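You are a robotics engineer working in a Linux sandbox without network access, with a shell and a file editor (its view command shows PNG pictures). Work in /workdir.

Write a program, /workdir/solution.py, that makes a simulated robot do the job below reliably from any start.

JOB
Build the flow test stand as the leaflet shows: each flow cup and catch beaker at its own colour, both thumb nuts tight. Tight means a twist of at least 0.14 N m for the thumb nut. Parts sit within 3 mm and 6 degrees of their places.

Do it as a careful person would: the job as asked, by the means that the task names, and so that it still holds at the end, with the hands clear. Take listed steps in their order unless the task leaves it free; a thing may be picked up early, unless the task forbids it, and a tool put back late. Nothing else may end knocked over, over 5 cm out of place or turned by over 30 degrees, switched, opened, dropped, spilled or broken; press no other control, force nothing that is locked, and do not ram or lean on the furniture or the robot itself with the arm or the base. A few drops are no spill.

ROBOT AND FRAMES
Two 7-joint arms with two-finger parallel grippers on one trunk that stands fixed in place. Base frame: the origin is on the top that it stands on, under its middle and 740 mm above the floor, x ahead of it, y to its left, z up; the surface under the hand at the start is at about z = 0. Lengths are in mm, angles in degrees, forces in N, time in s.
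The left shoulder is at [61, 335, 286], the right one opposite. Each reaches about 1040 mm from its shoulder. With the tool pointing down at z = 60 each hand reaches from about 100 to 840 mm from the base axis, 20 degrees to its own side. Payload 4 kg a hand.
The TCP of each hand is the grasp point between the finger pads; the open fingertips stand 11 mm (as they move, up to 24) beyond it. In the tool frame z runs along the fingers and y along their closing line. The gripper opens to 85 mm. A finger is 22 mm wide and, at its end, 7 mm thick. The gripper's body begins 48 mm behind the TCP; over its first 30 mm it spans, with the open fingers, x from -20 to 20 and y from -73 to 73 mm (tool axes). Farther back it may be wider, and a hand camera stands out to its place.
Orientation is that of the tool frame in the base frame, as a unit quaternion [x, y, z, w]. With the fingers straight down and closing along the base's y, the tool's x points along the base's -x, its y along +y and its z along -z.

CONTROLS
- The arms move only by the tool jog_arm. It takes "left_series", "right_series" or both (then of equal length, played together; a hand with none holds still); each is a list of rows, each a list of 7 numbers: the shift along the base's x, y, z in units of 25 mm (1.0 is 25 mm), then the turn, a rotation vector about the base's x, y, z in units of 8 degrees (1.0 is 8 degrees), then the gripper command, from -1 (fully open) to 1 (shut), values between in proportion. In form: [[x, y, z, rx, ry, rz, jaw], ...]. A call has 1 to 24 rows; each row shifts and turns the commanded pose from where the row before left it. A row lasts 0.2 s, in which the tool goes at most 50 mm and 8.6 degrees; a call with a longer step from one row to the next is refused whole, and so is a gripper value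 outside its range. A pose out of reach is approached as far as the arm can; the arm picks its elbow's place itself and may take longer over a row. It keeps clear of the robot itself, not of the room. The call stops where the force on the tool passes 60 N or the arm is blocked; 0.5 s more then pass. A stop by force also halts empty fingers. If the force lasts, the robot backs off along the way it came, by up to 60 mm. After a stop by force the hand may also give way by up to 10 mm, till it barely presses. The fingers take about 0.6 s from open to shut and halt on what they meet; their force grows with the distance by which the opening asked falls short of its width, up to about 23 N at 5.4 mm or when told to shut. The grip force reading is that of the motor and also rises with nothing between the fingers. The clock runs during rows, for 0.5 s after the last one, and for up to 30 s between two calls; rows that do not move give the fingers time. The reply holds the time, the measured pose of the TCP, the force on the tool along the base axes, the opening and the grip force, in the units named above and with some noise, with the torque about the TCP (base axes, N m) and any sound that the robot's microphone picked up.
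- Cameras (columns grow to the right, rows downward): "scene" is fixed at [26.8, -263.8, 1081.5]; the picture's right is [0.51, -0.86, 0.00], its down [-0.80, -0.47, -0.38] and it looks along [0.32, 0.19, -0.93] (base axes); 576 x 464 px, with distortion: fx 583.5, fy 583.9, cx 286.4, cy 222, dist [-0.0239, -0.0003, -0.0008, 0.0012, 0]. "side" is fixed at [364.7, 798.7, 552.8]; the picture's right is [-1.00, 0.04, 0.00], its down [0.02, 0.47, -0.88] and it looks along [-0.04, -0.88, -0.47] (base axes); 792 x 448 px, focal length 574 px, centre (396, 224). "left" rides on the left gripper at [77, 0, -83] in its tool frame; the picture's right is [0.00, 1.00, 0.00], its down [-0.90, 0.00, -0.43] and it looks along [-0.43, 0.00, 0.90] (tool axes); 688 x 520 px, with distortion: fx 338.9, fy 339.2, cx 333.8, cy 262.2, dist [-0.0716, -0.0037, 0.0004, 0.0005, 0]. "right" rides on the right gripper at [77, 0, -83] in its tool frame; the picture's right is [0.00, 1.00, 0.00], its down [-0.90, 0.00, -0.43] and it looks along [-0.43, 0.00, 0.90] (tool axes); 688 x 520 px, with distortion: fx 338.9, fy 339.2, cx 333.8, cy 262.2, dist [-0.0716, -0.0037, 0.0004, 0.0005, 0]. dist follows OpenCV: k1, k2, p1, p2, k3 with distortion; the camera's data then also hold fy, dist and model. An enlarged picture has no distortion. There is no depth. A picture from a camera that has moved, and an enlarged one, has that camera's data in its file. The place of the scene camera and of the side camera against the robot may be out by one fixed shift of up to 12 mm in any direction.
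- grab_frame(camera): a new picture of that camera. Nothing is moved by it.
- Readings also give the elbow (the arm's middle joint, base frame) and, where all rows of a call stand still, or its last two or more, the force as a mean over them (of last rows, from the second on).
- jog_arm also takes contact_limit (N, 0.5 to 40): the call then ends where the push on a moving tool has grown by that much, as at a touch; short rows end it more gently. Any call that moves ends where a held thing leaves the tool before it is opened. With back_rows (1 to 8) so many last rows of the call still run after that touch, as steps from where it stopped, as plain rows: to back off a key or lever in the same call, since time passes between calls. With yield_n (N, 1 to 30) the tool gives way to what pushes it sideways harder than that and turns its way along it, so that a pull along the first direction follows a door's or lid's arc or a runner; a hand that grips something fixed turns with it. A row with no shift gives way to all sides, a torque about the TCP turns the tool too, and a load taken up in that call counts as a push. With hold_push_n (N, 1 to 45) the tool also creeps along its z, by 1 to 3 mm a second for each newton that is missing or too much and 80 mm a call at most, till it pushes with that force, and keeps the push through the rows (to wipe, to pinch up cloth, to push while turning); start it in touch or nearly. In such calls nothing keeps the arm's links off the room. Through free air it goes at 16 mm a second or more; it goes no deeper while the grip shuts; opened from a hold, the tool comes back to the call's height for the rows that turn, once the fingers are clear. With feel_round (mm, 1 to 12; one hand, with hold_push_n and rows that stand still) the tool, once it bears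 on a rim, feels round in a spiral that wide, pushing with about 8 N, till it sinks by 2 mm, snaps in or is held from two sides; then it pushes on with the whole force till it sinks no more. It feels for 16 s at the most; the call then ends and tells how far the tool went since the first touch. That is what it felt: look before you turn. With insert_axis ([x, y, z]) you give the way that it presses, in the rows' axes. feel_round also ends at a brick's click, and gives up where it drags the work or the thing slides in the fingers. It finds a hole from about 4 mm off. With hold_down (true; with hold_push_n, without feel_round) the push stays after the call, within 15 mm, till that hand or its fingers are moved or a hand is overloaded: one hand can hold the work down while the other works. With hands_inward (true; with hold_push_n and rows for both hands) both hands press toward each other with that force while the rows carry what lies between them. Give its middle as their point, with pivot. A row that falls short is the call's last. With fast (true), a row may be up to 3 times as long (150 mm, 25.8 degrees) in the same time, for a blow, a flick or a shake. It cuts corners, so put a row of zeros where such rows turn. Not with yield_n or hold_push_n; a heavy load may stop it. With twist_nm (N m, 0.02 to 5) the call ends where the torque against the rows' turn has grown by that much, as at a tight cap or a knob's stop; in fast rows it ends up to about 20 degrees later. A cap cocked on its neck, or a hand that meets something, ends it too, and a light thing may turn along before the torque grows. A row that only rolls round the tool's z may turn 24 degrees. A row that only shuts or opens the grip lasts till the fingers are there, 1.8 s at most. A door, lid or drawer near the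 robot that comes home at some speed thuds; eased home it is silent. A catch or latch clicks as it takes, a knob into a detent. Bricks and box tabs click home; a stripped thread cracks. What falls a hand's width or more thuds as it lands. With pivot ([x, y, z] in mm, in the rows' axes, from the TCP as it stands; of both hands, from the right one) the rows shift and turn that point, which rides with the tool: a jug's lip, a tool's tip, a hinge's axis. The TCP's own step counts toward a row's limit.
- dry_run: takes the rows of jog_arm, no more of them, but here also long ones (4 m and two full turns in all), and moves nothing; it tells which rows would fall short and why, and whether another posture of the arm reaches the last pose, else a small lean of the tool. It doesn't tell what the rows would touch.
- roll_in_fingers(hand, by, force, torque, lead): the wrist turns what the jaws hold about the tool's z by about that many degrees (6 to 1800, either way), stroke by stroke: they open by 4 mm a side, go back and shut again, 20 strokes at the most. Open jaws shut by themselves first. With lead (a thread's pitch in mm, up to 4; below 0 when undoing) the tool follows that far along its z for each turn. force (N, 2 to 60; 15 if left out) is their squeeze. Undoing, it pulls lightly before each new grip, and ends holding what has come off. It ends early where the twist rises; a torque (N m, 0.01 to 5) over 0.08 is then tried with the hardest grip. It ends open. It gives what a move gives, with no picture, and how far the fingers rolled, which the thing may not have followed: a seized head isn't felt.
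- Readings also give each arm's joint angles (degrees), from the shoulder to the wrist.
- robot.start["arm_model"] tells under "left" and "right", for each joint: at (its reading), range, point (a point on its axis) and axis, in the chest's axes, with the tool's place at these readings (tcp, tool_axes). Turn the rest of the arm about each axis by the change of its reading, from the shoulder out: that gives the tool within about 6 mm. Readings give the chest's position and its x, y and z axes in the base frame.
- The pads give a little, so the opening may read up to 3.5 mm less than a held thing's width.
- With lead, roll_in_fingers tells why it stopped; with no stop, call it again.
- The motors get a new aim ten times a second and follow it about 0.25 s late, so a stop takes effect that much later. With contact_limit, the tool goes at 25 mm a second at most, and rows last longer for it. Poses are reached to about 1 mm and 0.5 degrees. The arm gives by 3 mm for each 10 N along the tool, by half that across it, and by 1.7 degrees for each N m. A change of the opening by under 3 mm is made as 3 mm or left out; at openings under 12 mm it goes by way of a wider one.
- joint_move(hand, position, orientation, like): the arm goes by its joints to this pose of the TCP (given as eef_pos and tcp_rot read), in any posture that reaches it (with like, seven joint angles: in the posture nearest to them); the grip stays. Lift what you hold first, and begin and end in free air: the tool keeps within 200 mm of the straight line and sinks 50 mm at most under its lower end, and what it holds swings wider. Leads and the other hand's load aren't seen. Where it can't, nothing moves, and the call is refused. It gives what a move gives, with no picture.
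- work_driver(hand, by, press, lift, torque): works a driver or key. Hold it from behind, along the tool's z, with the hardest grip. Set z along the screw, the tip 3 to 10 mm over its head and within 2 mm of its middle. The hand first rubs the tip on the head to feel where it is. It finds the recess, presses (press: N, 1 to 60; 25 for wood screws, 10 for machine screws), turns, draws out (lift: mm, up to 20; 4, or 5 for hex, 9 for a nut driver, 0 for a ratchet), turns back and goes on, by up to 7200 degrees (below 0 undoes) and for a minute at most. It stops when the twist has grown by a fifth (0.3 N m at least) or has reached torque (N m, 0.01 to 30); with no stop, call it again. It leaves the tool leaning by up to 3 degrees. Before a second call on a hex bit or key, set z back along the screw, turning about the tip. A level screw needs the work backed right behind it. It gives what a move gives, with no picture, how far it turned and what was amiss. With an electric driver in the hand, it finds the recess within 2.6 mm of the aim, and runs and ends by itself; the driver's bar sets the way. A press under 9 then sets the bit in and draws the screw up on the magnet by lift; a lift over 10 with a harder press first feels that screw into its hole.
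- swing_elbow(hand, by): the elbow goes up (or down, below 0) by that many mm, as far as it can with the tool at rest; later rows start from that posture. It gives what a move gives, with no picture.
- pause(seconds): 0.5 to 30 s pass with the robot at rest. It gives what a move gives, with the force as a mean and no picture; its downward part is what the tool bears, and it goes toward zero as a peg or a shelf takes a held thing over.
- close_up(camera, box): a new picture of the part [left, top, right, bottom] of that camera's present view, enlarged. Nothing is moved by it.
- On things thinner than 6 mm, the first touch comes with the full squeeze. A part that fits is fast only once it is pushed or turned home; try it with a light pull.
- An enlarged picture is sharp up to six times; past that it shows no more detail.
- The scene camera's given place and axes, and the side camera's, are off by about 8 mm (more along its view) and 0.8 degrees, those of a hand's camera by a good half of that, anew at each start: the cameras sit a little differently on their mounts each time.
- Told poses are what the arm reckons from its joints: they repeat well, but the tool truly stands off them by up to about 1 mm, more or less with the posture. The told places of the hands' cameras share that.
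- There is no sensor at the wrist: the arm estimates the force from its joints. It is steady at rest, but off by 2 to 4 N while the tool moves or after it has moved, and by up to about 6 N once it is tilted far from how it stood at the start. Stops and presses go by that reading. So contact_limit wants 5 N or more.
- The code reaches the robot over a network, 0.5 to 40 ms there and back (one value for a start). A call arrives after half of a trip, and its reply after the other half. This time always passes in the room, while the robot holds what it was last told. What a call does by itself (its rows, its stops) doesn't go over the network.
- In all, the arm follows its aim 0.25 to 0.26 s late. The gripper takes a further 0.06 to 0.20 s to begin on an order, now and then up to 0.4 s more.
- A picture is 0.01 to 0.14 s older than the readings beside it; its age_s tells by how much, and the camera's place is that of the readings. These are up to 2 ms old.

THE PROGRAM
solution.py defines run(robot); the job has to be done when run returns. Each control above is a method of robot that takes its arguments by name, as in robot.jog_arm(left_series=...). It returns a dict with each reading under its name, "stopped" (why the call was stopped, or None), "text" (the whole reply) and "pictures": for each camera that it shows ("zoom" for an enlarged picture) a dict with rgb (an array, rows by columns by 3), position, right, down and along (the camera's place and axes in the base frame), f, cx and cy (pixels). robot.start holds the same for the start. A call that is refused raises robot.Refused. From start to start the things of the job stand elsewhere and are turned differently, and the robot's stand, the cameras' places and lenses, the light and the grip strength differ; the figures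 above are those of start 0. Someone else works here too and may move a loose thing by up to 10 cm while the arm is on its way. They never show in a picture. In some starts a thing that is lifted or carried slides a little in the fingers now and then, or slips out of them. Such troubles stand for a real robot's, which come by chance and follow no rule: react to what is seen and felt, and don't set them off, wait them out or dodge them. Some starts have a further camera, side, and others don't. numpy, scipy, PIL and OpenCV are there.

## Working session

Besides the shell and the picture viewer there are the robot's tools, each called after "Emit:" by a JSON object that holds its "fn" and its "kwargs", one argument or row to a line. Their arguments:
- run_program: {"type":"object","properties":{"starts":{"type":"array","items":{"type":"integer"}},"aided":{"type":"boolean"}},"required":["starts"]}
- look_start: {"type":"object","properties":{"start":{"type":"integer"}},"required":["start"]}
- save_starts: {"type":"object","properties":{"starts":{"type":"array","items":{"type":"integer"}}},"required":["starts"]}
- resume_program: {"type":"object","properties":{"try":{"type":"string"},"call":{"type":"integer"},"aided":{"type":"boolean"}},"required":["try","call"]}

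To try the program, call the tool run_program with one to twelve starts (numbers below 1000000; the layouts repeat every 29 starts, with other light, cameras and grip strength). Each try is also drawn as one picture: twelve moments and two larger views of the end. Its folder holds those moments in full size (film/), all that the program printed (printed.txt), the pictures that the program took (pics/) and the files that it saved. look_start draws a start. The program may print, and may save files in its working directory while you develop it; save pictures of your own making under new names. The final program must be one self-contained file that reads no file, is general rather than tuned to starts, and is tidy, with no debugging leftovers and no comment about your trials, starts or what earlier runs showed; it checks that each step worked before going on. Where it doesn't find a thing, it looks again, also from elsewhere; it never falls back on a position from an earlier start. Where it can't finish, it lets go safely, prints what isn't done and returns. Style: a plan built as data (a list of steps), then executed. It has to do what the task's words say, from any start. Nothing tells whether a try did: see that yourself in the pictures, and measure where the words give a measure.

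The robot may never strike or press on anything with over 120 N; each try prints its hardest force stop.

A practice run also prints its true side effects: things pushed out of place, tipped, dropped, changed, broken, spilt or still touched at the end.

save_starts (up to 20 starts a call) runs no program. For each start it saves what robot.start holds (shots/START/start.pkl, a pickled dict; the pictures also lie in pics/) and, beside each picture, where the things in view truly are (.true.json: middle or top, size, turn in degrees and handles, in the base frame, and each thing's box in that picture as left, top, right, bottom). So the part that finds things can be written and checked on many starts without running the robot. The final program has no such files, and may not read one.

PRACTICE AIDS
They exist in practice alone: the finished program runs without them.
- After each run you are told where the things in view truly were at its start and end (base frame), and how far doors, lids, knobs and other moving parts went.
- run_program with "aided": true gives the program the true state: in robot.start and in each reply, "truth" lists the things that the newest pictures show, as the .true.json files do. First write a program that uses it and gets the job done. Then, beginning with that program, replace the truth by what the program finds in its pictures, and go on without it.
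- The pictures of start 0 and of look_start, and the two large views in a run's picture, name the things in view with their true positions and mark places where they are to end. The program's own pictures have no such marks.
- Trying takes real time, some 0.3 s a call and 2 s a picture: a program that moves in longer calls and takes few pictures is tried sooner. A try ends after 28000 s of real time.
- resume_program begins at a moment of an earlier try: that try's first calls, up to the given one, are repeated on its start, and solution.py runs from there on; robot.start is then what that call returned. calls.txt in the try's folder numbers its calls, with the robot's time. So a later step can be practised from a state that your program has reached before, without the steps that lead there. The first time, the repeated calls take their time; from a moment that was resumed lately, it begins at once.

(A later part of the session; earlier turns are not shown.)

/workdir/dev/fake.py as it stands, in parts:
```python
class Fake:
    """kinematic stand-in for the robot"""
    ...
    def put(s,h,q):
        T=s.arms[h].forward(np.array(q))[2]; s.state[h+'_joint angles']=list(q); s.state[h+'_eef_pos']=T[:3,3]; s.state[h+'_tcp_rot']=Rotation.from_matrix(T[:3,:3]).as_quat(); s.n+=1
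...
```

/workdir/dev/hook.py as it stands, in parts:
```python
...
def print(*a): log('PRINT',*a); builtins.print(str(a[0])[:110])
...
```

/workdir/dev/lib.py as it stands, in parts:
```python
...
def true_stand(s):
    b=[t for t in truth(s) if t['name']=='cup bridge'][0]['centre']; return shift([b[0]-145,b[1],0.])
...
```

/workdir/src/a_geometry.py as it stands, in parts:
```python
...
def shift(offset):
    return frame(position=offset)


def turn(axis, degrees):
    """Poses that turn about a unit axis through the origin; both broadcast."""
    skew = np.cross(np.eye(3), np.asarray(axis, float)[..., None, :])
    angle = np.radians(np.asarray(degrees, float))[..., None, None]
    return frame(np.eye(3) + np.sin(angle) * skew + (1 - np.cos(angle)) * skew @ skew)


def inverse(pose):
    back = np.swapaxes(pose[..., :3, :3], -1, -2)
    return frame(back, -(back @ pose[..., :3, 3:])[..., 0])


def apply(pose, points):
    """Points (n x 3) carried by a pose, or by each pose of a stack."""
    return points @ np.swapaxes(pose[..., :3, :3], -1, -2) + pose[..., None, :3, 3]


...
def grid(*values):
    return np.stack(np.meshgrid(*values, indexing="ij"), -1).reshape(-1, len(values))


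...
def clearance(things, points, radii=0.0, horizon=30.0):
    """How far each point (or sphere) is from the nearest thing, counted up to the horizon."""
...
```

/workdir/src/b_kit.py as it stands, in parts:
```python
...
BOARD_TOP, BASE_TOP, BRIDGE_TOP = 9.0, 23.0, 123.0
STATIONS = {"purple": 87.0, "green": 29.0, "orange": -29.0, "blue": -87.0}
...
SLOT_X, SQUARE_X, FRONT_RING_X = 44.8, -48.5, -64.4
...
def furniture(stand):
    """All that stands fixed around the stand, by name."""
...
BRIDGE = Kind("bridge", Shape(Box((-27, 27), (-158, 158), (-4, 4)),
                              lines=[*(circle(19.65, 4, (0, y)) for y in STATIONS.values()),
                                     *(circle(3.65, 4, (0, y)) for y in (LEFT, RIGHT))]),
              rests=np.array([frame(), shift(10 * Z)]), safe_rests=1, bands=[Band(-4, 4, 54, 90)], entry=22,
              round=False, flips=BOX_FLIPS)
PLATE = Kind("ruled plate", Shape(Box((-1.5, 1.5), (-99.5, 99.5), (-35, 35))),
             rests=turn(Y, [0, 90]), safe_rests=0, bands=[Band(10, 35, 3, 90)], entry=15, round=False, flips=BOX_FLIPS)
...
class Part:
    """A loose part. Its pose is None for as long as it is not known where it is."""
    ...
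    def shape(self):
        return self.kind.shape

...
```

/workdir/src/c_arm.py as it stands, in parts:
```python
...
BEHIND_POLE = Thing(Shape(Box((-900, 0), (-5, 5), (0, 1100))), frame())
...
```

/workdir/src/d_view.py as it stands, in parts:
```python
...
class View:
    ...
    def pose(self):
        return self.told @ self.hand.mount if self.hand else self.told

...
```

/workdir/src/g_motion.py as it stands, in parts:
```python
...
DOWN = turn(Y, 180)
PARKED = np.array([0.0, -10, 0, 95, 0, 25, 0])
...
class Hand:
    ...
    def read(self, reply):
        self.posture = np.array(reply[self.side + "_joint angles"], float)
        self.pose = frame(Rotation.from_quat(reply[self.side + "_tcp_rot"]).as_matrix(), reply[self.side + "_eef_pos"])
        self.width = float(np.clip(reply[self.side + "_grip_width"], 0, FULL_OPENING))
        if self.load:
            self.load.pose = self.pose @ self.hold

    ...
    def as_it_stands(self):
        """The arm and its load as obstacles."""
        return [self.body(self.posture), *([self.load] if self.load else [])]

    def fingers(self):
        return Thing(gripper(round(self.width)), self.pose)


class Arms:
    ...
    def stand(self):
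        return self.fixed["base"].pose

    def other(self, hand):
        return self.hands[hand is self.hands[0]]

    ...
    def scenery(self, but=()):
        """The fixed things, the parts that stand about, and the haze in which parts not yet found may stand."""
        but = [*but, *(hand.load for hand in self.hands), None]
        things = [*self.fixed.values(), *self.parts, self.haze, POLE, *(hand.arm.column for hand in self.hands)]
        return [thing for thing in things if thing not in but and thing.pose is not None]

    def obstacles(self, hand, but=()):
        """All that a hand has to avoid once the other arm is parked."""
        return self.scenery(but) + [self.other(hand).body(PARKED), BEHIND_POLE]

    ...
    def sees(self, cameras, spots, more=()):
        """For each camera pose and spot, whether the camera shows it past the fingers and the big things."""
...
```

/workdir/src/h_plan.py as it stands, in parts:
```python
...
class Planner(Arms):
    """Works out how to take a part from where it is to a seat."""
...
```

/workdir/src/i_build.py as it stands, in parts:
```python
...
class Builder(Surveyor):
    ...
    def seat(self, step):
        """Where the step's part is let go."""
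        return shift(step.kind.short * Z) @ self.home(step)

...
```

```bash
cd /workdir && cat src/i_*.py
```

```text
# ---------------------------------------------------------------------------------------------
# Finding out where things are
# ---------------------------------------------------------------------------------------------

FIRM, SLID = (0.15, 0.6, 0.1, 0.2, 0.1, 0.2), (4, 0.6, 4, 0.3, 6, 0.3)


class Surveyor(Planner):
    """Keeps track of the stand and the parts by looking at them."""

    def survey(self):
        """Finds the stand, how the hands' cameras sit, and the parts."""
        pictures = self.robot.start["pictures"]
        for _ in range(3):
            matches = [match_stand(View(pictures[camera])) for camera in ("left", "right", "scene")]
            score, stand = max(matches, key=lambda match: match[0] + 0.25 * (match is not matches[2] and match[0] > 0.55))
            if score > 0.35:
                break
            pictures = {camera: self.robot.grab_frame(camera=camera)["pictures"][camera] for camera in ("left", "right", "scene")}
        else:
            raise Setback("the base of the stand is not to be seen")
        self.fixed = furniture(stand)
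        self.haze = Thing(Shape(Box((-400, 400), (-600, 600), (0, 130))), stand)
        turned = {hand: self.calibration_views(hand) for hand in self.hands}
        views = self.look_over(self.table_spots(), 270, 100, 12)
        stands = [calibrate(hand, self.stand, turned[hand], [view for view in views if view.hand is hand])[0]
                  for hand in self.hands]
        self.fixed = furniture(displaced(stands[0], motion_between(*stands) / 2))
        self.find_on_table(views + sum(turned.values(), []))
        self.haze = None

    def calibration_views(self, hand):
        """Calibrates a hand's camera on the base, and returns the views that it took for that."""
        for place in ((-15, 0, 175), (-15, 40, 190), (-15, -40, 190), (-50, 0, 210)):
            tool = self.stand @ shift(place) @ turn(Z, [180]) @ DOWN
            (posture,), (discomfort,) = self.postures(hand, tool, self.obstacles(hand))
            if np.isfinite(discomfort):
                views = [self.look_from(hand, np.append(posture[:6], roll)) for roll in (-120, 0, 120)]
                stand, support = calibrate(hand, self.stand, views)
                if support > 0.45:
                    self.fixed = furniture(stand)
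                    return views
        raise Setback(f"the {hand.side} camera does not show the base clearly")

    def table_spots(self, middle=(0, 0), reach=1000):
        spots = grid(spread(-320, 320, 40), spread(-560, 560, 40), [20.0])
        spots = apply(self.stand, spots[(abs(spots[:, :2] - middle[:2]) < reach).all(1)])
        return spots[clearance([POLE, *(hand.arm.column for hand in self.hands)], spots) > 5]

    def look_over(self, spots, height, pitch, count, earlier=()):
        return [self.look_from(*vantage) for vantage in self.vantage_points(spots, height, pitch, count, earlier)]

    def missing(self):
        return [part for part in self.parts if part.pose is None]

    def find_in(self, views, middle=(0, 0), reach=1000):
        """Looks for the missing parts in a square of the table. The big ones go first, as they hide others."""
        area = np.clip([np.subtract(middle[:2], reach), np.add(middle[:2], reach)], (-380, -596), (380, 596))
        for kinds in ([BRIDGE], [PLATE], None):
            missing = [part for part in self.missing() if (part.kind in kinds if kinds else part.kind not in (BRIDGE, PLATE))]
            known = [thing for thing in self.scenery([self.haze]) if thing not in self.fixed.values()]
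            if missing:
                find_parts(missing, views, self.stand, self.fixed, known, area)

    def find_on_table(self, views):
        self.find_in(views)
        for height in (230, 190):
            if self.missing():
                views += self.look_over(self.table_spots(), height, 80, 5, views)
                self.find_in(views)

    def search(self, part):
        """Looks for a part around where it was last seen, then all over the table."""
        if part.last_seen is not None:
            middle, views = apply(inverse(self.stand), part.last_seen[None])[0], []
            for reach, height in ((130, 200), (220, 240)):
                if part.pose is None:
                    views += self.look_over(self.table_spots(middle, reach), height, 70, 4, views)
                    self.find_in(views, middle, reach + 40)
        if part.pose is None:
            self.find_on_table(self.look_over(self.table_spots(), 270, 100, 12))
        part.last_seen = None

    def confirm(self, part, view):
        """Corrects the pose of a part that lies loose from a close view of it."""
        things = self.scenery([part])
        result = best_look_alike(part.kind, sight(part.kind, part.pose, [view], things), [view], things)
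        result = fit(Thing(part.shape, result.pose), [view], things, (8, 8, 0.3, 5, 5, 8), (2, 1.3, 0.8))
        if result.support < 0.45:
            part.forget()
            raise Setback(f"the {part.kind.name} is not where it was")
        part.pose = twin(part.kind, settled(part.kind, result.pose, things), part.pose)

    def is_gone(self, part, view):
        """Whether the view shows the place of a part well, and the part is not there."""
        result = fit(part, [view], self.scenery(), (2, 2, 0.3, 3, 3, 3), (3, 2, 1.3))
        return result.edges > 60 and result.support < 0.3

    def measure_hold(self, hand, views):
        """Finds how the load sits in the fingers. It counts as having slid only if that explains the views better."""
        part, tool = hand.load, views[0].told @ inverse(hand.told_camera)

        def fitted(hold, doubt):
            return fit(Thing(part.shape, tool @ hold), views, [hand.fingers(), *self.scenery()], doubt,
                       (3, 2, 1.3, 0.8, 0.6, 0.5), tool[:3, :3])

        firm, slid = fitted(hand.hold, FIRM), fitted(hand.hold, SLID)
        if max(firm.support, slid.support) < 0.65:
            slides = [shift((x, 0, z)) @ turn(Y, angle) for x, z, angle in product((-7, 0, 7), (-4, 4, 12), (-15, -5, 5, 15))]
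            slid = max([slid, *(fitted(slide @ hand.hold, SLID) for slide in slides)], key=lambda result: result.support)
        result = slid if slid.support > firm.support + (0.05 if len(views) == 1 else -0.02) else firm
        if result.support < 0.3:
            raise Setback(f"the {part.kind.name} cannot be made out in the fingers")
        hand.hold = inverse(tool) @ result.pose
        part.pose = hand.pose @ hand.hold

    def drift(self, view):
        """How the base stands off its place in this view, which is the error of the arm that took it."""
        others = [thing for hand in self.hands for thing in (hand.load, hand.fingers()) if thing]
        result = fit(self.fixed["base"], [view], self.scenery() + others, (2, 2, 1, 0.005, 0.005, 0.3), (3, 2, 1.3, 0.8, 0.6))
        return result.pose @ inverse(self.stand) if result.support > 0.45 and result.edges > 60 else frame()

    def look_together(self, hands):
        """A view from each hand, all moved so that they agree with the first on the base; and its drift there."""
        views = [self.look(hand) for hand in hands]
        drifts = [self.drift(view) for view in views]
        for view, drift in zip(views, drifts):
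            view.move(drifts[0] @ inverse(drift))
        return views, drifts[0]

    def refit(self, part, views, drift):
        """Finds where a built-in part stands within the play of its seat."""
        others = [Thing(thing.shape, drift @ thing.pose) for thing in self.scenery([part])]
        others += [hand.load for hand in self.hands if hand.load]
        doubt = (1, 1, 0.05, 0.005, 0.005, 0.3 if part.kind.is_long else 0.005)
        result = fit(Thing(part.shape, drift @ part.pose), views, others, doubt, (2, 1.3, 0.8, 0.6))
        if result.support > 0.5 and result.edges > 15:
            part.pose = inverse(drift) @ result.pose


# ---------------------------------------------------------------------------------------------
# The work
# ---------------------------------------------------------------------------------------------

ATTEMPTS = 8
TOUCH = 9.0
HOVER = 8.0
TWIST, PITCH = 0.3, 1.0


class Builder(Surveyor):
    """Carries out the steps of a plan."""

    def __init__(self, robot, plan):
        super().__init__(robot)
        self.plan, self.done = plan, set()
        self.parts = [Part(step.kind, step.colour) for step in plan if step.action is Builder.put]
        self.built = {}

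    def left_to_do(self):
        return [step for step in self.plan if step not in self.done]

    def loose(self):
        return [part for part in self.parts if part not in self.built.values()]

    def undo(self, place):
        """Counts the part at a place as loose again."""
        self.done -= {step for step in self.plan if step.place == place}
        del self.built[place]

    def work(self):
        """Does the first step that is left, again and again, until none is left or one keeps failing."""
        setbacks = Counter()
        while self.left_to_do() and max(setbacks.values(), default=0) < ATTEMPTS:
            step = self.left_to_do()[0]
            setbacks[step] += not self.perform(step)

    def host(self, step):
        """The built-in part that carries the step's part, if it is not the base."""
        hosts = [place for place, part in self.built.items() if part.kind is step.host]
        return min(hosts, key=lambda place: norm(np.subtract(place, step.place)), default=None)

    def home(self, step):
        """Where the step's part belongs, given how the part that carries it stands."""
        host = self.host(step)
        if host is None:
            return self.stand @ shift(step.place)
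        return twin(step.host, self.built[host].pose, self.stand) @ shift(np.subtract(step.place, host))

    def seat(self, step):
        """Where the step's part is let go."""
        return shift(step.kind.short * Z) @ self.home(step)

    def perform(self, step):
        """Tries a step. Tells whether it worked."""
        try:
            step.action(self, step)
        except Setback as setback:
            print(f"{step.text}: {setback}")
            self.make_safe()
            return False
        self.done.add(step)
        return True

    def put(self, step):
        """Fetches a part, by way of a free spot if it lies awkwardly, and lowers it into its seat."""
        for _ in range(5):
            part, carry, direct = self.choose(step)
            try:
                if self.reach_for(part, carry):
                    if direct:
                        return self.insert(carry.hand, step, carry.place)
                    self.lay_down(carry.hand, carry.place)
            except Setback:
                self.shunned += [(carry.hand, carry.pick.tool), (carry.hand, carry.place.tool)]
                raise
        raise Setback("the part could not be brought within reach")

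    def choose(self, step):
        """The loose part to use, the way to carry it, and whether that leads straight to the seat."""
        suitable = [part for part in self.loose() if (part.kind, part.colour) == (step.kind, step.colour)]
        for part in self.loose():
            if part.pose is None and (part.last_seen is not None or all(other.pose is None for other in suitable)):
                self.search(part)
        suitable = [part for part in suitable if part.pose is not None]
        if not suitable:
            raise Setback("the part is not to be found")
        carries = [(self.plan_carry(part, self.seat(step)[None]), part) for part in suitable]
        if any(carry for carry, _ in carries):
            carry, part = min((pair for pair in carries if pair[0]), key=lambda pair: pair[0].cost)
            return part, carry, True
        for part in suitable:
            carry = self.plan_relay(part, self.seat(step))
            if carry:
                return part, carry, False
        for part in suitable:
            part.forget()
        raise Setback("no grip on the part has room")

    def reach_for(self, part, carry):
        """Picks the part up. Tells False if a close look calls for a new plan first."""
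        hand, grip, pick, planned = carry.hand, carry.grip, carry.pick, part.pose
        view = self.look_from(hand, pick.posture, pick.opening)
        self.confirm(part, view)
        for other in self.loose():
            if other.pose is not None and norm(other.position - part.position) < 150 and self.is_gone(other, view):
                other.forget()
                return False
        tool = part.pose @ inverse(planned) @ pick.tool
        change, entry = motion_between(pick.tool, tool), -grip.standoff * tool[:3, 2]
        cramped = np.isinf(self.tightness(tool[None], pick.opening, along([entry]), self.scenery([part]))[0])
        if cramped or norm(change[:3]) > 10 or norm(change[3:]) > 12:
            return False
        self.home_in(hand, shift(entry * (1 - 20 / grip.standoff)) @ tool)
        if not self.jog(hand, tool, step=5, contact_limit=7) and norm((tool - hand.pose)[:3, 3]) > 2.5:
            part.forget()
            raise Setback("the fingers met something on their way in")
        reached = hand.pose
        self.grip(hand, 0)
        if not grip.width - min(5, grip.width / 2) < hand.width < grip.width + 2.5:
            self.grip(hand, pick.opening)
            part.forget()
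            raise Setback(f"the fingers did not close on the {part.kind.name}")
        hand.load, hand.hold = part, shift(apply(inverse(reached), tool[None, :3, 3])[0] * [1, 0, 1]) @ inverse(tool) @ part.pose
        start, hand.origin = hand.pose, pick._replace(tool=hand.pose, posture=hand.arm.follow(hand.posture, shift(pick.way[-1]) @ tool, 8))
        for offset in pick.way:
            if not self.jog(hand, shift(offset) @ start, step=5, contact_limit=20):
                raise Setback(f"the {part.kind.name} is caught on something")
        return True

    def tool_for(self, hand, seat):
        """The tool's pose that has the load in a seat."""
        return twin(hand.load.kind, seat, hand.load.pose) @ inverse(hand.hold)

    def lower(self, hand, seat):
        """Lowers the load until it bears. Returns how far above the seat that is."""
        self.jog(hand, shift((seat[2, 3] - hand.load.position[2] - 2) * Z) @ hand.pose, step=2, contact_limit=TOUCH)
        return hand.load.position[2] - seat[2, 3]

    def let_go(self, hand, rise):
        """Opens the fingers a little, takes them straight up and opens them wide."""
        hand.load = None
        self.grip(hand, hand.width + 2 + SLACK)
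        self.jog(hand, shift(rise * Z) @ hand.pose, step=10)
        hand.opening = min(hand.opening + 30, FULL_OPENING)
        self.rows(hand, [np.zeros(6)] * 3)

    def lay_down(self, hand, place):
        """Sets the load down on a free spot."""
        part, seat = hand.load, place.tool @ hand.hold
        self.measure_hold(hand, [self.look_from(hand, place.posture, 0)])
        self.jog(hand, shift(10 * Z) @ self.tool_for(hand, seat))
        self.lower(hand, seat)
        self.let_go(hand, HEADROOM + 20)
        self.confirm(part, self.look(hand))

    def gauge(self, hands, step):
        """Looks at the first hand's load and at its seat. Returns the seat's pose in the reckoning of that arm."""
        views, drift = self.look_together(hands)
        self.measure_hold(hands[0], views)
        if step.host:
            self.refit(self.built[self.host(step)], views, drift)
        return drift @ self.seat(step)

    def line_up(self, hands, step, seat):
        """Takes the load to just above its seat, looking again until it needs next to no correction."""
        hand, lift = hands[0], shift((step.kind.entry + HOVER) * Z)
        self.home_in(hand, lift @ self.tool_for(hand, seat))
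        for _ in range(3):
            seat = self.gauge(hands, step)
            off = misfit(hand.load, lift @ seat)
            self.home_in(hand, lift @ self.tool_for(hand, seat))
            if off < 3:
                break
        return seat

    def insert(self, hand, step, place):
        """Lowers the load into its seat and checks it there.

        The other hand watches from the side where the part is long or has not gone in at once.
        """
        part, hands = hand.load, [hand]
        self.travel(hand, place.posture)
        seat = self.gauge(hands, step)
        for attempt in range(5):
            if len(hands) == 1 and (part.kind.is_long or attempt):
                self.jog(hand, shift((step.kind.entry + HOVER + 5) * Z) @ self.tool_for(hand, seat))
                spots = apply(seat, part.shape.bounds.corners)
                if self.side_view(self.other(hand), np.vstack([spots, spots + step.kind.entry * Z]), hand.pose[:3, 1]):
                    hands.append(self.other(hand))
                    seat = self.gauge(hands, step)
            seat = self.line_up(hands, step, seat)
            hover = hand.pose
            if self.lower(hand, seat) > 2 and not part.kind.is_long:
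                self.rows(hand, [np.zeros(6)] * 2, hold_push_n=TOUCH, feel_round=2 + attempt, insert_axis=[0, 0, -1])
            seat = self.gauge(hands, step)
            if misfit(part, seat) < 3.5:
                break
            self.jog(hand, shift((hover[2, 3] + 5 - hand.pose[2, 3]) * Z) @ hand.pose, step=5)
        else:
            raise Setback("the part does not go in")
        self.let_go(hand, part.kind.entry + HEADROOM)
        self.check(step, part, hands)

    def sits_at(self, part, home, views, drift):
        """Whether the views show the part at this pose."""
        others = [Thing(thing.shape, drift @ thing.pose) for thing in self.scenery([part])]
        result = fit(Thing(part.shape, drift @ home), views, others, (2, 2, 2, 3, 3, 3), (3, 2, 1.3, 0.8, 0.6))
        return result.support > 0.45 and misfit(Part(part.kind, part.colour, result.pose), drift @ home) < 4

    def check(self, step, part, hands):
        """Counts a part as built in if the cameras show it in its seat, if need be at a second look from the side."""
        part.pose = twin(part.kind, self.seat(step) if part.kind is NUT else self.home(step), part.pose)
        if not self.sits_at(part, part.pose, *self.look_together(hands)):
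            self.travel(self.other(hands[0]), PARKED)
            self.side_view(hands[0], apply(part.pose, part.shape.bounds.corners), self.stand[:3, 0])
            views, drift = self.look_together(hands[:1])
            if not self.sits_at(part, part.pose, views, drift):
                self.confirm(part, views[0])
                raise Setback("the part does not sit in its place")
        self.built[step.place] = part

    def tighten(self, step):
        """Runs a nut down its stud until the twist is there, tries it once more, and looks whether it is down."""
        nut = self.built[step.place]
        grip = shift((1 + fingertip(NUT.bands[0].width)) * Z) @ DOWN
        stations = self.places(NUT, nut.pose[None], grip, NUT.bands[0].width + 10, self.scenery([nut]))
        options = [(self.best_station(hand, *stations, self.obstacles(hand, [nut])), hand) for hand in self.hands]
        if not any(station for station, _ in options):
            raise Setback("there is no room to turn the nut")
        station, hand = min((pair for pair in options if pair[0]), key=lambda pair: pair[0].cost + pair[1].is_at(PARKED))
        self.look_from(hand, station.posture, station.opening)
        tool = shift(self.find_nut(hand, step) - nut.position) @ station.tool
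        self.home_in(hand, shift(15 * Z) @ tool)
        self.jog(hand, tool, step=5, contact_limit=7)
        tight = 0
        for _ in range(7):
            reply = self.call("roll_in_fingers", hand=hand.side, by=1800, force=15, torque=TWIST, lead=PITCH)
            tight = tight + 1 if "torque asked" in (reply["stopped"] or "") else 0
            if tight == 2 or hand.pose[2, 3] < tool[2, 3] - NUT.short - 6:
                break
        self.jog(hand, shift(HEADROOM * Z) @ hand.pose, step=10, rest=2)
        nut.pose = self.home(step)
        high = self.find_nut(hand, step)[2] - nut.position[2]
        if tight < 2 or high > 4:
            nut.pose = shift(high * Z) @ nut.pose
            raise Setback("the nut does not come down tight")

    def find_nut(self, hand, step):
        """Where the nut sits on its stud, in the reckoning of the arm that looks."""
        nut, (views, drift) = self.built[step.place], self.look_together([hand])
        result = max((fit(Thing(nut.shape, drift @ shift(height * Z) @ self.home(step)), views, self.scenery([nut]),
                          (1, 1, 2, 0.02, 0.02, 0.02), (2, 1.3, 0.8, 0.6)) for height in (0, 4, 8)), key=lambda result: result.support)
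        if result.support < 0.5:
            self.undo(step.place)
            nut.forget()
            raise Setback("the nut is not on its stud")
        return result.pose[:3, 3]

    def inspect(self, step):
        """Looks at the built parts from several sides. A part that no view shows in its place has to be put in again."""
        doubtful = dict(self.built)
        for hand, heading in zip(self.hands * 2, (-35, 35, 10, -10)):
            spots = np.vstack([apply(part.pose, part.shape.bounds.corners) for part in doubtful.values()])
            self.travel(self.other(hand), PARKED)
            if self.side_view(hand, spots, (self.stand @ turn(Z, heading))[:3, 0]):
                views, drift = self.look_together([hand])
                doubtful = {place: part for place, part in doubtful.items() if not self.sits_at(part, part.pose, views, drift)}
            if not doubtful:
                return
        for place, part in doubtful.items():
            self.undo(place)
        raise Setback("out of place: " + ", ".join(part.kind.name for part in doubtful.values()))

    def make_safe(self):
        """Takes the hands up into free air and sets down what they hold."""
        for hand in self.hands:
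            try:
                if hand.pose[2, 3] < 190:
                    self.jog(hand, shift(40 * Z) @ hand.pose, step=5, contact_limit=15)
                if hand.load:
                    self.set_aside(hand)
            except Setback as setback:
                print(f"while clearing the {hand.side} hand: {setback}")

    def set_aside(self, hand):
        """Sets the load down on a free spot or, where it would not be safe there, where it came from."""
        part = hand.load
        for spot, rest in product(islice(self.free_spots(part, part.position), 6), range(part.kind.safe_rests)):
            stops = shift(spot) @ turn(Z, np.arange(0, 360, 45)) @ set_down(part.kind, rest)
            stations = self.places(part.kind, stops, inverse(hand.hold), hand.width + 2, self.scenery())
            place = self.best_station(hand, *stations, self.obstacles(hand))
            if place:
                return self.lay_down(hand, place)
        self.lay_down(hand, hand.origin)


Step = namedtuple("Step", "text action kind colour place host", defaults=[None] * 4)
SIDES = {"left": LEFT, "right": RIGHT}
PLAN = [
    Step("ruled plate into its slots", Builder.put, PLATE, "grey", (SLOT_X, 0, 58)),
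    *(Step(f"{colour} beaker into its ring", Builder.put, BEAKER, colour, (0, y, 44)) for colour, y in STATIONS.items()),
    *(Step(f"{side} leg into its socket", Builder.put, LEG, "grey", (0, y, 80)) for side, y in SIDES.items()),
    Step("bridge onto the studs", Builder.put, BRIDGE, "grey", (0, 0, 119)),
    *(Step(f"{side} thumb nut {text}", action, NUT, "brass", (0, y, 130.5), LEG)
      for side, y in SIDES.items() for text, action in (("onto its stud", Builder.put), ("tight", Builder.tighten))),
    *(Step(f"{colour} cup into the bridge", Builder.put, CUP, colour, (0, y, 121), BRIDGE) for colour, y in STATIONS.items()),
    *(Step(f"plunger into the {colour} cup", Builder.put, PLUNGER, "grey", (0, y, 146), CUP)
      for colour, y in STATIONS.items()),
    Step("sand timer into the right front ring", Builder.put, TIMER, "red", (FRONT_RING_X, RIGHT, 60.5)),
    Step("level into the left front ring", Builder.put, LEVEL, "lime", (FRONT_RING_X, LEFT, 31)),
    Step("last look at the whole stand", Builder.inspect),
]


def run(robot):
    builder = Builder(robot, PLAN)
    try:
        builder.survey()
        builder.work()
        for hand in builder.hands:
            builder.travel(hand, PARKED)
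    except Setback as setback:
        print(setback)
    left = builder.left_to_do()
    print("Not done: " + "; ".join(step.text for step in left) if left else "The stand is built.")
```

```bash
cd /workdir && cat dev/hook.py dev/ed.py dev/lg.sh dev/t22.py dev/t28.py dev/rv.py; cat build.py
```

```text
# ---- development hooks
import pickle,builtins,time,sys,traceback,os
np.set_printoptions(precision=2,suppress=True,linewidth=200)
LOG=open('log.txt','w'); DEV={'n':0,'t':0,'B':None,'k':0,'fits':[],'step':''}
def log(*a): builtins.print(f"[{DEV['n']} {DEV['t']:.0f}s]",*a,file=LOG,flush=True)
def print(*a): log('PRINT',*a); builtins.print(str(a[0])[:110])
def _rel(p): return apply(inverse(DEV['B'].stand),np.array([p]))[0].round(1)
class _Robot:
    def __init__(s,r): s.r=r; s.start=r.start; s.Refused=r.Refused
    def __getattr__(s,name):
        def f(**k):
            try: r=getattr(s.r,name)(**k)
            except s.Refused as e: log('REFUSED',name,e); raise
            DEV['n']+=1; DEV['t']=r.get('time_s',DEV['t'])
            side=k.get('hand') or ('left' if 'left_series' in k else 'right')
            if name=='roll_in_fingers' or 'feel_round' in k: log(name,r['stopped'],r.get('fingers rolled'),r[side+'_eef_pos'],r[side+'_grip_width'],r[side+'_joint angles'][6],r[side+'_force'])
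            elif r.get('stopped'): log(name,'STOP',r['stopped'][:110],r[side+'_force'])
            if 'sound' in r.get('text','').lower() or 'heard' in r.get('text','').lower(): log('SOUND',[l for l in r['text'].split('\n') if 'sound' in l.lower() or 'heard' in l.lower()])
            return r
        return f
def _pack(v): return dict(told=v.told,focal=v.focal,centre=v.centre,distortion=v.distortion,size=v.size,side=v.hand.side,width=v.devwidth,tool=v.fingers.pose,n=v.devn)
_look=Arms.look
def _l(self,hand):
    v=_look(self,hand); v.devn=DEV['n']; v.devwidth=hand.width; v.devp=_pack(v); pickle.dump(v.devp,open('views.pkl','ab')); return v
Arms.look=_l
def _crop(v,t,half,label,blockers=()):
    size=300; c=t.pose[:3,3]; u=v.project(c[None])[0]; r=min(half*v.focal[0]/max((c-v.eye)@v.pose[:3,2],30),330); k=size/2/r
    if r>=330: u=v.size/2
    M=np.array([[k,0,size/2-k*u[0]],[0,k,size/2-k*u[1]]]); im=cv2.warpAffine(v.rgb,M,(size,size),flags=cv2.INTER_LINEAR); im=(255*(im/255.)**.7).astype(np.uint8)
    p,_=visible_edges(t,v,blockers)
    for x,y in np.rint(v.project(apply(t.pose,p))*k+M[:,2]).astype(int):
        if 0<=x<size and 0<=y<size: im[y:y+1,x:x+2]=(255,0,0)
    cv2.putText(im,label,(2,12),0,.42,(255,255,0)); DEV['k']+=1; cv2.imwrite(f"c{DEV['n']:04d}_{DEV['k']:03d}.jpg",im[...,::-1],[1,85])
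_fit=fit; NAMES={k.shape:k.name for k in(BEAKER,CUP,PLUNGER,LEG,BRIDGE,PLATE,NUT,LEVEL,TIMER)}; NAMES[BASE]='base'
def fit(thing,views,blockers=(),*a,**k):
    r=_fit(thing,views,blockers,*a,**k); f=sys._getframe(1); who=f.f_code.co_name
    if who in('confirm','fitted','drift','sits_at','refit','is_gone') or(who=='<genexpr>' and thing.shape is NUT.shape and len(a)==2 and a[0][0]==1):
        if who=='fitted' and sys._getframe(2).f_code.co_name!='measure_hold': return r
        if who=='fitted': who='firm' if a[0] is FIRM else 'slid'
        m=motion_between(thing.pose,r.pose); v=views[0]
        if who in('firm','slid'): R=v.fingers.pose[:3,:3]; m=np.r_[m[:3]@R,m[3:]@R]
        if who=='is_gone' and(r.support>.45 or r.edges<=60): return r
        log('   ',who,NAMES[thing.shape].split()[-1],f'{len(views)}v sup {r.support:.2f} n {r.edges}',m.round(1 if who!='drift' else 2))
        pickle.dump(dict(n=[v.devn for v in views],told=[v.told for v in views],who=who,name=NAMES[thing.shape],start=thing.pose,pose=r.pose,args=a,support=r.support,blockers=[(NAMES[b.shape],b.pose) for b in blockers if b.shape in NAMES and b is not thing],mount=[v.hand.mount for v in views]),open('fits.pkl','ab'))
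        if who!='firm' and(who!='drift' or r.support<.5):
            for v in views: _crop(v,Thing(thing.shape,r.pose),thing.shape.bounds.high.max()*1.5+8,f"{v.devn} {who} {r.support:.2f}",[b for b in blockers if b is not thing])
    return r
def _wrap(cls,name,after=None,before=None):
    g=getattr(cls,name)
    def f(self,*a,**k):
        DEV['B']=self; t0=time.process_time()
        if before: before(self,*a,**k)
        r=g(self,*a,**k)
        if after: after(self,r,time.process_time()-t0,*a,**k)
        return r
    setattr(cls,name,f)
def _parts(B): return ' | '.join(f"{p.colour[:2]} {p.kind.name.split()[-1][:4]} "+('NONE' if p.pose is None else f"{_rel(p.position).round().astype(int).tolist()} t{angle_between(p.pose[:3,2],Z):.0f} s{getattr(p,'score',0):.2f}") for p in B.parts if p in DEV['miss'])
def _state(B,s): pickle.dump(dict(step=s.text,done=[x.text for x in B.done],last=[p.last_seen for p in B.parts],stand=B.stand,mounts=[h.mount for h in B.hands],poses=[p.pose for p in B.parts],built={k:B.parts.index(p) for k,p in B.built.items()},n=DEV['n']),open('states.pkl','ab'))
_wrap(Builder,'find_in',lambda B,r,t,views,*a:(log(f'found {len(views)}v {t:.0f}s',_parts(B)),pickle.dump(dict(views=[v.devn for v in views],args=a,before=DEV['before'],after=[p.pose for p in B.parts],stand=B.stand,mounts=[h.mount for h in B.hands]),open('finds.pkl','ab'))),lambda B,*a:DEV.update(miss=B.missing(),before=[p.pose for p in B.parts]))
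_wrap(Builder,'perform',None,lambda B,s:(log('==== STEP',s.text),_state(B,s)))
_wrap(Builder,'choose',lambda B,r,t,s:log(f'plan {t:.1f}s',r[1].hand.side,'direct' if r[2] else 'RELAY',f'cost {r[1].cost:.1f} at',_rel(r[0].position),f'tilt {angle_between(r[0].pose[:3,2],Z):.0f} slant {angle_between(r[1].pick.tool[:3,2],-Z):.0f}/{angle_between(r[1].place.tool[:3,2],-Z):.0f} w {r[1].grip.width} open {r[1].pick.opening} way',len(r[1].pick.way),'to',_rel(r[1].place.tool[:3,3])))
_wrap(Builder,'reach_for',lambda B,r,t,p,c:log('reached',r,c.hand.width))
_wrap(Builder,'lower',lambda B,r,t,h,s:log(f'lowered {r:.1f}','off',(h.load.position-s[:3,3])[:2]))
_wrap(Builder,'gauge',lambda B,r,t,hs,s:log(f'  gauge misfit {misfit(hs[0].load,r):.1f}',motion_between(twin(s.kind,r,hs[0].load.pose),hs[0].load.pose).round(1)))
_wrap(Builder,'side_view',lambda B,r,t,h,s,a:log(f'side view {r} {t:.1f}s',_rel((h.pose@h.told_camera)[:3,3]),h.posture))
_run=run
def _resume(robot):
    d,call=open('/workdir/dev/resume.txt').read().split(); d='/workdir/runs/'+d; call=int(call); f=open(d+'/states.pkl','rb')
    while True:
        st=pickle.load(f)
        if st['n']==call: break
    now=robot.start; robot.start=pickle.load(open(d+'/start.pkl','rb')); pickle.dump(robot.start,open('start.pkl','wb')); DEV['n']=call
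    def survey(B):
        B.fixed=furniture(st['stand'])
        for h,m in zip(B.hands,st['mounts']): h.mount=m
        for p,T in zip(B.parts,st['poses']): p.pose=T
        B.built={k:B.parts[i] for k,i in st['built'].items()}; B.call('pause',seconds=.5)
        for h in B.hands: h.opening=h.width
        B.done={s for s in PLAN if s.text in st['done']}
        for p,T in zip(B.parts,st['last']): p.last_seen=T
    Builder.survey=survey
def run(robot):
    robot=_Robot(robot)
    if 'arm_model' in robot.start and robot.start['time_s']<.1: pickle.dump(robot.start,open('start.pkl','wb'))
    else: _resume(robot)
    try: _run(robot)
    except Exception: log(traceback.format_exc()); raise
    log('CPU',time.process_time())
def sub(f,a,b,n=1):
    s=open(f).read(); assert s.count(a)>=1,(f,a); open(f,'w').write(s.replace(a,b) if n==0 else s.replace(a,b,n))
def between(f,a,b,new):
    s=open(f).read(); i=s.index(a); j=s.index(b,i) if b else len(s); open(f,'w').write(s[:i]+new+s[j:])
A,B,C,D,E,F,G,H,I=sorted(__import__('glob').glob('/workdir/src/[a-i]_*.py')); HOOK='/workdir/dev/hook.py'
#!/bin/bash
# lg.sh RUN FROMCALL TOCALL : compact log
awk -v a=$2 -v b=$3 '{n=substr($1,2)+0; if(n>=a&&n<=b)print}' /workdir/runs/$1/log.txt | grep -v ' drift .*sup 0.[6-9]' | sed -E 's/stopped in row [0-9]+ \((left|right) hand\): //; s/the force on the tool changed by as much as was asked.*\[/contact [/; s/; the commanded pose is now the measured one//; s/ +/ /g; s/\[ /[/g; s/ \]/]/g' | cut -c1-${4:-150}
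exec(open('dev/lib.py').read()); exec(open('dev/fake.py').read())
for s in map(int,sys.argv[1:]):
    A=Planner(Fake(s)); A.fixed=furniture(true_stand(s)); R,L=A.hands
    for hand,other in((R,L),(L,R)):
      for kind,place,yaw in((PLATE,(SLOT_X,0,58),90),(BRIDGE,(0,0,119),90),(CUP,(0,87,121),0),(CUP,(0,-87,121),180),(NUT,(0,142,137),90)):
        A.robot.put(other.side,PARKED); seat=A.stand@shift(place); tool=shift((0,0,kind.shape.bounds.high[2]+kind.entry+15))@seat@turn(Z,[yaw])@DOWN
        q,c=A.postures(hand,tool,A.obstacles(hand)); A.robot.put(hand.side,q[0]); [h.read(A.robot.state) for h in A.hands]
        t=time.time(); sp=apply(seat,kind.shape.bounds.corners); ok=A.side_view(other,np.vstack([sp,sp+kind.entry*Z]),hand.pose[:3,1])
        print(s,hand.side,kind.name,ok,round(time.time()-t,1),(inverse(A.stand)@other.pose@other.told_camera)[:3,3].round(),other.posture.round())
exec(open('dev/rv.py').read()); exec(open('dev/fake.py').read())
def builder(name,call):
    R=Run(name); st=[s for s in R.states if s['n']==call][0]; B=Builder(Fake(int(name.split('start')[1])%29),PLAN); B.fixed=furniture(st['stand'])
    for p,T in zip(B.parts,st['poses']): p.pose=T
    B.built={k:B.parts[i] for k,i in st['built'].items()}
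    for h in B.hands: B.robot.put(h.side,PARKED)
    for h in B.hands: h.read(B.robot.state)
    return B,[s for s in PLAN if s.text==st['step']][0],R
if __name__=='__main__' and len(sys.argv)<2:
    B,step,R=builder('016_start19',152); part,c,_=B.choose(step); h=c.hand; print(h.side,c.pick.posture,c.pick.tool[:3,3])
    things=B.scenery()+B.other(h).as_it_stands()
    for t in things:
        g=B.gaps(h,c.pick.posture[None],[t])[0]
        if g<17: print(g,[k for k,v in B.fixed.items() if v is t],getattr(getattr(t,'kind',0),'name',''),t is POLE)
    h.posture=c.place.posture
    for k in range(4): t=time.time(); r=B.route(h,c.pick.posture); print(r,time.time()-t)
# helpers to reload a run's views and fits
exec(open('/workdir/dev/lib.py').read())
def loadall(f):
    out=[]
    with open(f,'rb') as fh:
        while True:
            try: out.append(pickle.load(fh))
            except EOFError: return out
class Run:
    def __init__(s,name):
        s.dir='/workdir/runs/'+name; s.vd={d['n']:d for d in loadall(s.dir+'/views.pkl')}; s.states=loadall(s.dir+'/states.pkl')
        s.fits=loadall(s.dir+'/fits.pkl') if os.path.exists(s.dir+'/fits.pkl') else []
        s.finds=loadall(s.dir+'/finds.pkl') if os.path.exists(s.dir+'/finds.pkl') else []
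        s.hands={h:H(h) for h in('right','left')}; st=(s.states or s.finds)[0]; s.stand=st['stand']
        for h,m in zip(s.hands.values(),st['mounts']): h.mount=m
        s.files=dict(zip(sorted(s.vd),sorted([f for f in glob.glob(s.dir+'/pics/*.png') if not os.path.basename(f).startswith('000_')],key=lambda f:int(os.path.basename(f).split('_')[0]))[-len(s.vd):]))
    def view(s,n):
        d=dict(s.vd[n]); d['rgb']=np.array(Image.open(s.files[n]).convert('RGB')); v=unpack(d,s.hands); v.n=n; return v
SH={k.name:k.shape for k in(BEAKER,CUP,PLUNGER,LEG,BRIDGE,PLATE,NUT,LEVEL,TIMER)}; SH['base']=BASE
KD={k.name:k for k in(BEAKER,CUP,PLUNGER,LEG,BRIDGE,PLATE,NUT,LEVEL,TIMER)}
"""python3 build.py [dev files...]: concatenates src/*.py (and the dev files) into solution.py"""
import glob,sys
open('solution.py','w').write(''.join(open(f).read() for f in sorted(glob.glob('src/*.py'))+sys.argv[1:]))
```

View /workdir/start0/pics/000_scene.png

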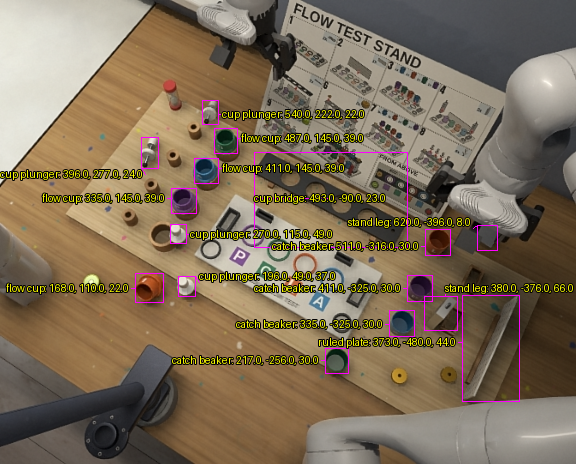

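```bash
cd /workdir && cat dev/fake.py dev/lib.py | head -90; python3 dev/t22.py 2 18
```

```text
class Fake:
    """kinematic stand-in for the robot"""
    class Refused(Exception): pass
    def __init__(s,n):
        s.start=pickle.load(open(f'/workdir/shots/{n}/start.pkl','rb')); s.state=dict(s.start); s.arms={h:Arm(s.start,h) for h in('left','right')}; s.n=0
    def put(s,h,q):
        T=s.arms[h].forward(np.array(q))[2]; s.state[h+'_joint angles']=list(q); s.state[h+'_eef_pos']=T[:3,3]; s.state[h+'_tcp_rot']=Rotation.from_matrix(T[:3,:3]).as_quat(); s.n+=1
    def joint_move(s,hand,position,orientation,like): s.put(hand,like); return s.state
    def jog_arm(s,left_series=None,right_series=None,**k):
        h='left' if left_series else 'right'; q=np.array(s.state[h+'_joint angles']); T=s.arms[h].forward(q)[2]
        for r in left_series or right_series:
            T=displaced(T,np.array(r[:6])*[25,25,25,8,8,8]); q=s.arms[h].follow(q,T); s.state[h+'_grip_width']=(1-r[6])*42.5
        s.put(h,q); return s.state
    def grab_frame(s,camera): return s.start
import pickle,time,sys,glob,json,os
from PIL import Image
for _f in sorted(glob.glob('/workdir/src/*.py')): exec(compile(open(_f).read(),_f,'exec'))
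np.set_printoptions(precision=2,suppress=True,linewidth=190)
def truth(s):
    th={}
    for f in glob.glob(f'/workdir/shots/{s%29}/pics/*.true.json'):
        for t in json.load(open(f))['things']: th[(t['name'],tuple(t['centre']))]=t
    return list(th.values())
def true_stand(s):
    b=[t for t in truth(s) if t['name']=='cup bridge'][0]['centre']; return shift([b[0]-145,b[1],0.])
class H:
    def __init__(s,side): s.side=side; s.mount=frame()
def unpack(d,hands):
    v=View.__new__(View)
    for k in('rgb','told','focal','centre','distortion','size'): setattr(v,k,d[k])
    v.mask=None; v.hand=hands[d['side']]; v.fingers=Thing(gripper(round(d['width'])),d['tool']); return v
def load_survey(s):
    d=pickle.load(open(sorted(glob.glob(f'/workdir/runs/*_start{s}/survey.pkl'))[-1],'rb')); hands={h:H(h) for h in('left','right')}
    return hands,[unpack(v,hands) for v in d['cal']],[unpack(v,hands) for v in d['survey']],d['stand']
def sheet(ims,cols,out='m0.png',scale=1):
    h=max(i.shape[0] for i in ims); w=max(i.shape[1] for i in ims); o=np.zeros((h*((len(ims)+cols-1)//cols),w*cols,3),np.uint8)
    for k,i in enumerate(ims): o[k//cols*h:k//cols*h+i.shape[0],k%cols*w:k%cols*w+i.shape[1]]=i
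    if scale!=1: o=cv2.resize(o,None,fx=scale,fy=scale,interpolation=cv2.INTER_AREA)
    Image.fromarray(o).save('/workdir/'+out)
def overlay(v,things,blockers=(),im=None,col=(255,0,0),scale=1,dense=False):
    im=(v.rgb if im is None else im).copy()
    if im.shape[1]==v.rgb.shape[1] and scale!=1: im=cv2.resize(im,None,fx=scale,fy=scale,interpolation=cv2.INTER_CUBIC)
    for t in things:
        p,_=visible_edges(t,v,blockers)
        for u in (v.project(apply(t.pose,p))+.5)*scale-.5:
            x,y=np.rint(u).astype(int); im[max(y,0):y+1+(scale>2),max(x,0):x+1+(scale>2)]=col
    return im
def crop(v,things,centre,half,size=360,blockers=(),gamma=.75,col=(255,0,0)):
    u=v.project(np.array([centre]))[0]; r=half*v.focal[0]/((np.array(centre)-v.eye)@v.pose[:3,2]); k=size/2/r
    M=np.array([[k,0,size/2-k*u[0]],[0,k,size/2-k*u[1]]]); im=cv2.warpAffine(v.rgb,M,(size,size),flags=cv2.INTER_CUBIC)
    im=(255*(im/255.)**gamma).astype(np.uint8)
    for t in things:
        p,_=visible_edges(t,v,blockers)
        for x,y in np.rint(v.project(apply(t.pose,p))*k+M[:,2]).astype(int):
            if 0<=x<size and 0<=y<size: im[y:y+2,x:x+2]=col
    return im
def calibrated(s):
    hands,cal,sur,stand=load_survey(s)
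    st=[calibrate(hands[h],stand,[v for v in cal if v.hand.side==h]) for h in hands]
    for v in cal+sur: v.__dict__.pop('hidden',None)
    st=[calibrate(hands[h],x[0],[v for v in cal if v.hand.side==h],[v for v in sur if v.hand.side==h]) for h,x in zip(hands,st)]
    for v in cal+sur: v.__dict__.pop('hidden',None)
    return hands,cal,sur,displaced(st[0][0],motion_between(st[0][0],st[1][0])/2),st
def ready(s):
    hands,cal,sur,_=load_survey(s); m,stand=pickle.load(open(f'/workdir/dev/cal{s}.pkl','rb'))
    for h in hands: hands[h].mount=m[h]
    return cal,sur,stand
KIND={'stand leg':'leg','cup bridge':'bridge','catch beaker':'beaker','flow cup':'cup','cup plunger':'plunger','ruled plate':'plate'}
2 right ruled plate True 0.1 [217. 145. 196.] [  2.  51.   0.  94. -48.  83.  68.]
2 right bridge True 0.1 [223.  81. 344.] [ 27.  41.   0.  55. -26. 108. -50.]
2 right flow cup True 0.2 [ 87. 237. 236.] [ -2.  55.   0.  93. 135. -93.  17.]
2 right flow cup True 0.2 [113. 108. 266.] [  1.  57. -20.  83. 135. -82.  -3.]
2 right thumb nut True 0.1 [133. 253. 240.] [-11.  53.   0.  97. -36.  93. 121.]
2 left ruled plate True 0.1 [ 257. -178.  225.] [ -4.  43.   0.  84. -35.  92.  16.]Traceback (most recent call last):
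  File "/workdir/dev/t22.py", line 8, in <module>
    t=time.time(); sp=apply(seat,kind.shape.bounds.corners); ok=A.side_view(other,np.vstack([sp,sp+kind.entry*Z]),hand.pose[:3,1])
                                                                ~~~~~~~~~~~^^^^^^^^^^^^^^^^^^^^^^^^^^^^^^^^^^^^^^^^^^^^^^^^^^^^^^^
  File "/workdir/src/g_motion.py", line 264, in side_view
    self.travel(hand, postures[usable][index], alone=False)
    ~~~~~~~~~~~^^^^^^^^^^^^^^^^^^^^^^^^^^^^^^^^^^^^^^^^^^^^
  File "/workdir/src/g_motion.py", line 170, in travel
    raise Setback(f"the {hand.side} arm has no free way")
Setback: the right arm has no free way
```

```bash
cd /workdir && cat > dev/t29.py <<'E'
exec(open('dev/lib.py').read()); exec(open('dev/fake.py').read())
for s in map(int,sys.argv[1:]):
    A=Planner(Fake(s)); A.fixed=furniture(true_stand(s)); R,L=A.hands; print(A.stand[:3,3])
    for other,hand in((R,L),(L,R)):
      for kind,place,yaw in((PLATE,(SLOT_X,0,58),90),(BRIDGE,(0,0,119),90)):
        A.robot.put(hand.side,PARKED); seat=A.stand@shift(place); tool=shift((0,0,kind.shape.bounds.high[2]+kind.entry+15))@seat@turn(Z,[yaw])@DOWN
        q,c=A.postures(other,tool,A.obstacles(other)); A.robot.put(other.side,q[0]); [h.read(A.robot.state) for h in A.hands]
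        other.load=Part(kind,'grey',shift((kind.entry+13)*Z)@seat); other.hold=inverse(other.pose)@other.load.pose
        sp=apply(seat,kind.shape.bounds.corners); spots=np.vstack([sp,sp+kind.entry*Z]); across=other.pose[:3,1]; self=A
        middle=spots.mean(0)
        heading, steep, distance, roll = grid(range(0, 360, 20), (35, 48, 60), (200, 260, 320), range(0, 360, 45)).T
        cameras = (shift(middle) @ turn(Z, heading) @ turn(Y, steep) @ shift(np.outer(distance, Z))@ turn(X, 180) @ turn(Z, roll) @ turn(X, -12))
        tools, things, spheres = cameras @ inverse(hand.told_camera), self.scenery() + other.as_it_stands() + [BEHIND_POLE], hand.spheres()
        postures, costs = self.postures(hand, tools, things)
        usable = np.isfinite(costs); front=abs(heading-180)<50; print(hand.side,kind.name,'front reach',(usable&front).sum(),end=' ')
        usable[usable] = clearance(things, apply(tools[usable], spheres[:, :3]), spheres[:, 3]).min(1, initial=30) > 25; print('clear',(usable&front).sum())
        marks = apply(self.stand, grid((SQUARE_X, 0), list(STATIONS.values()), [BASE_TOP]))
        held = [other.fingers(), other.load]
        s1=self.sees(cameras[usable], spots, held[:1]).mean(1); s2=self.sees(cameras[usable], marks, held).mean(1); sq=abs(cameras[usable, :3, 2] @ across)
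        tot=costs[usable] / 2 + 12 * (1 - .7*s1-.3*s2) + 6 * (1 - sq) + distance[usable] / 60
        T=np.c_[tot,heading[usable],steep[usable],distance[usable],roll[usable],costs[usable],s1,s2,sq]; T=T[np.argsort(tot)]
        print(T[:2]); print(T[abs(T[:,1]-180)<70][:3])
        other.load=None
E
python3 dev/t29.py 2 18
```

```text
[298. -40.   0.]
left ruled plate front reach 35 clear 0
[[  8.64 100.    48.   260.     0.     0.59   1.     1.     0.33]
 [  8.65 100.    60.   260.     0.     0.86   1.     1.     0.35]]
[[ 13.92 120.    35.   320.     0.     1.4    0.5    0.88   0.46]]
left bridge front reach 21 clear 2
[[  7.05  20.    48.   320.    90.     1.2    1.     1.     0.81]
 [  7.75  20.    48.   320.   135.     0.64   0.88   1.     0.83]]
[[ 10.25 140.    48.   320.    90.     0.7    0.75   0.88   0.66]
 [ 11.06 140.    35.   320.     0.     1.11   0.75   0.88   0.56]
 [ 12.88 120.    48.   320.    45.     1.17   0.5    1.     0.54]]
right ruled plate front reach 28 clear 1
[[  9.05 260.    60.   260.   225.     0.79   1.     1.     0.28]
 [  9.31 260.    48.   260.   225.     0.99   1.     1.     0.25]]
[[ 15.72 140.    35.   200.   270.     1.07   0.25   0.62   0.3 ]]
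right bridge front reach 37 clear 1
[[  6.76 200.    48.   320.    90.     0.61   1.     1.     0.81]
 [  7.   340.    48.   320.    90.     1.09   1.     1.     0.81]]
[[  6.76 200.    48.   320.    90.     0.61   1.     1.     0.81]]
[298. -40.   0.]
left ruled plate front reach 33 clear 0
[[  8.64 100.    48.   260.     0.     0.58   1.     1.     0.33]
 [  8.64 100.    60.   260.     0.     0.84   1.     1.     0.35]]
[[ 13.92 120.    35.   320.     0.     1.39   0.5    0.88   0.46]]
left bridge front reach 19 clear 3
[[  7.04  20.    48.   320.    90.     1.19   1.     1.     0.81]
 [  7.74  20.    48.   320.   135.     0.63   0.88   1.     0.83]]
[[ 10.25 140.    48.   320.    90.     0.69   0.75   0.88   0.66]
 [ 10.83 160.    35.   320.     0.     1.07   0.75   0.88   0.6 ]
 [ 11.06 140.    35.   320.     0.     1.12   0.75   0.88   0.56]]
right ruled plate front reach 29 clear 1
[[  9.05 260.    60.   260.   225.     0.79   1.     1.     0.28]
 [  9.31 260.    48.   260.   225.     1.     1.     1.     0.25]]
[[ 15.27 140.    35.   200.   270.     1.07   0.25   0.75   0.3 ]]
right bridge front reach 36 clear 1
[[  6.76 200.    48.   320.    90.     0.62   1.     1.     0.81]
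 [  7.   340.    48.   320.    90.     1.11   1.     1.     0.81]]
[[  6.76 200.    48.   320.    90.     0.62   1.     1.     0.81]]
```

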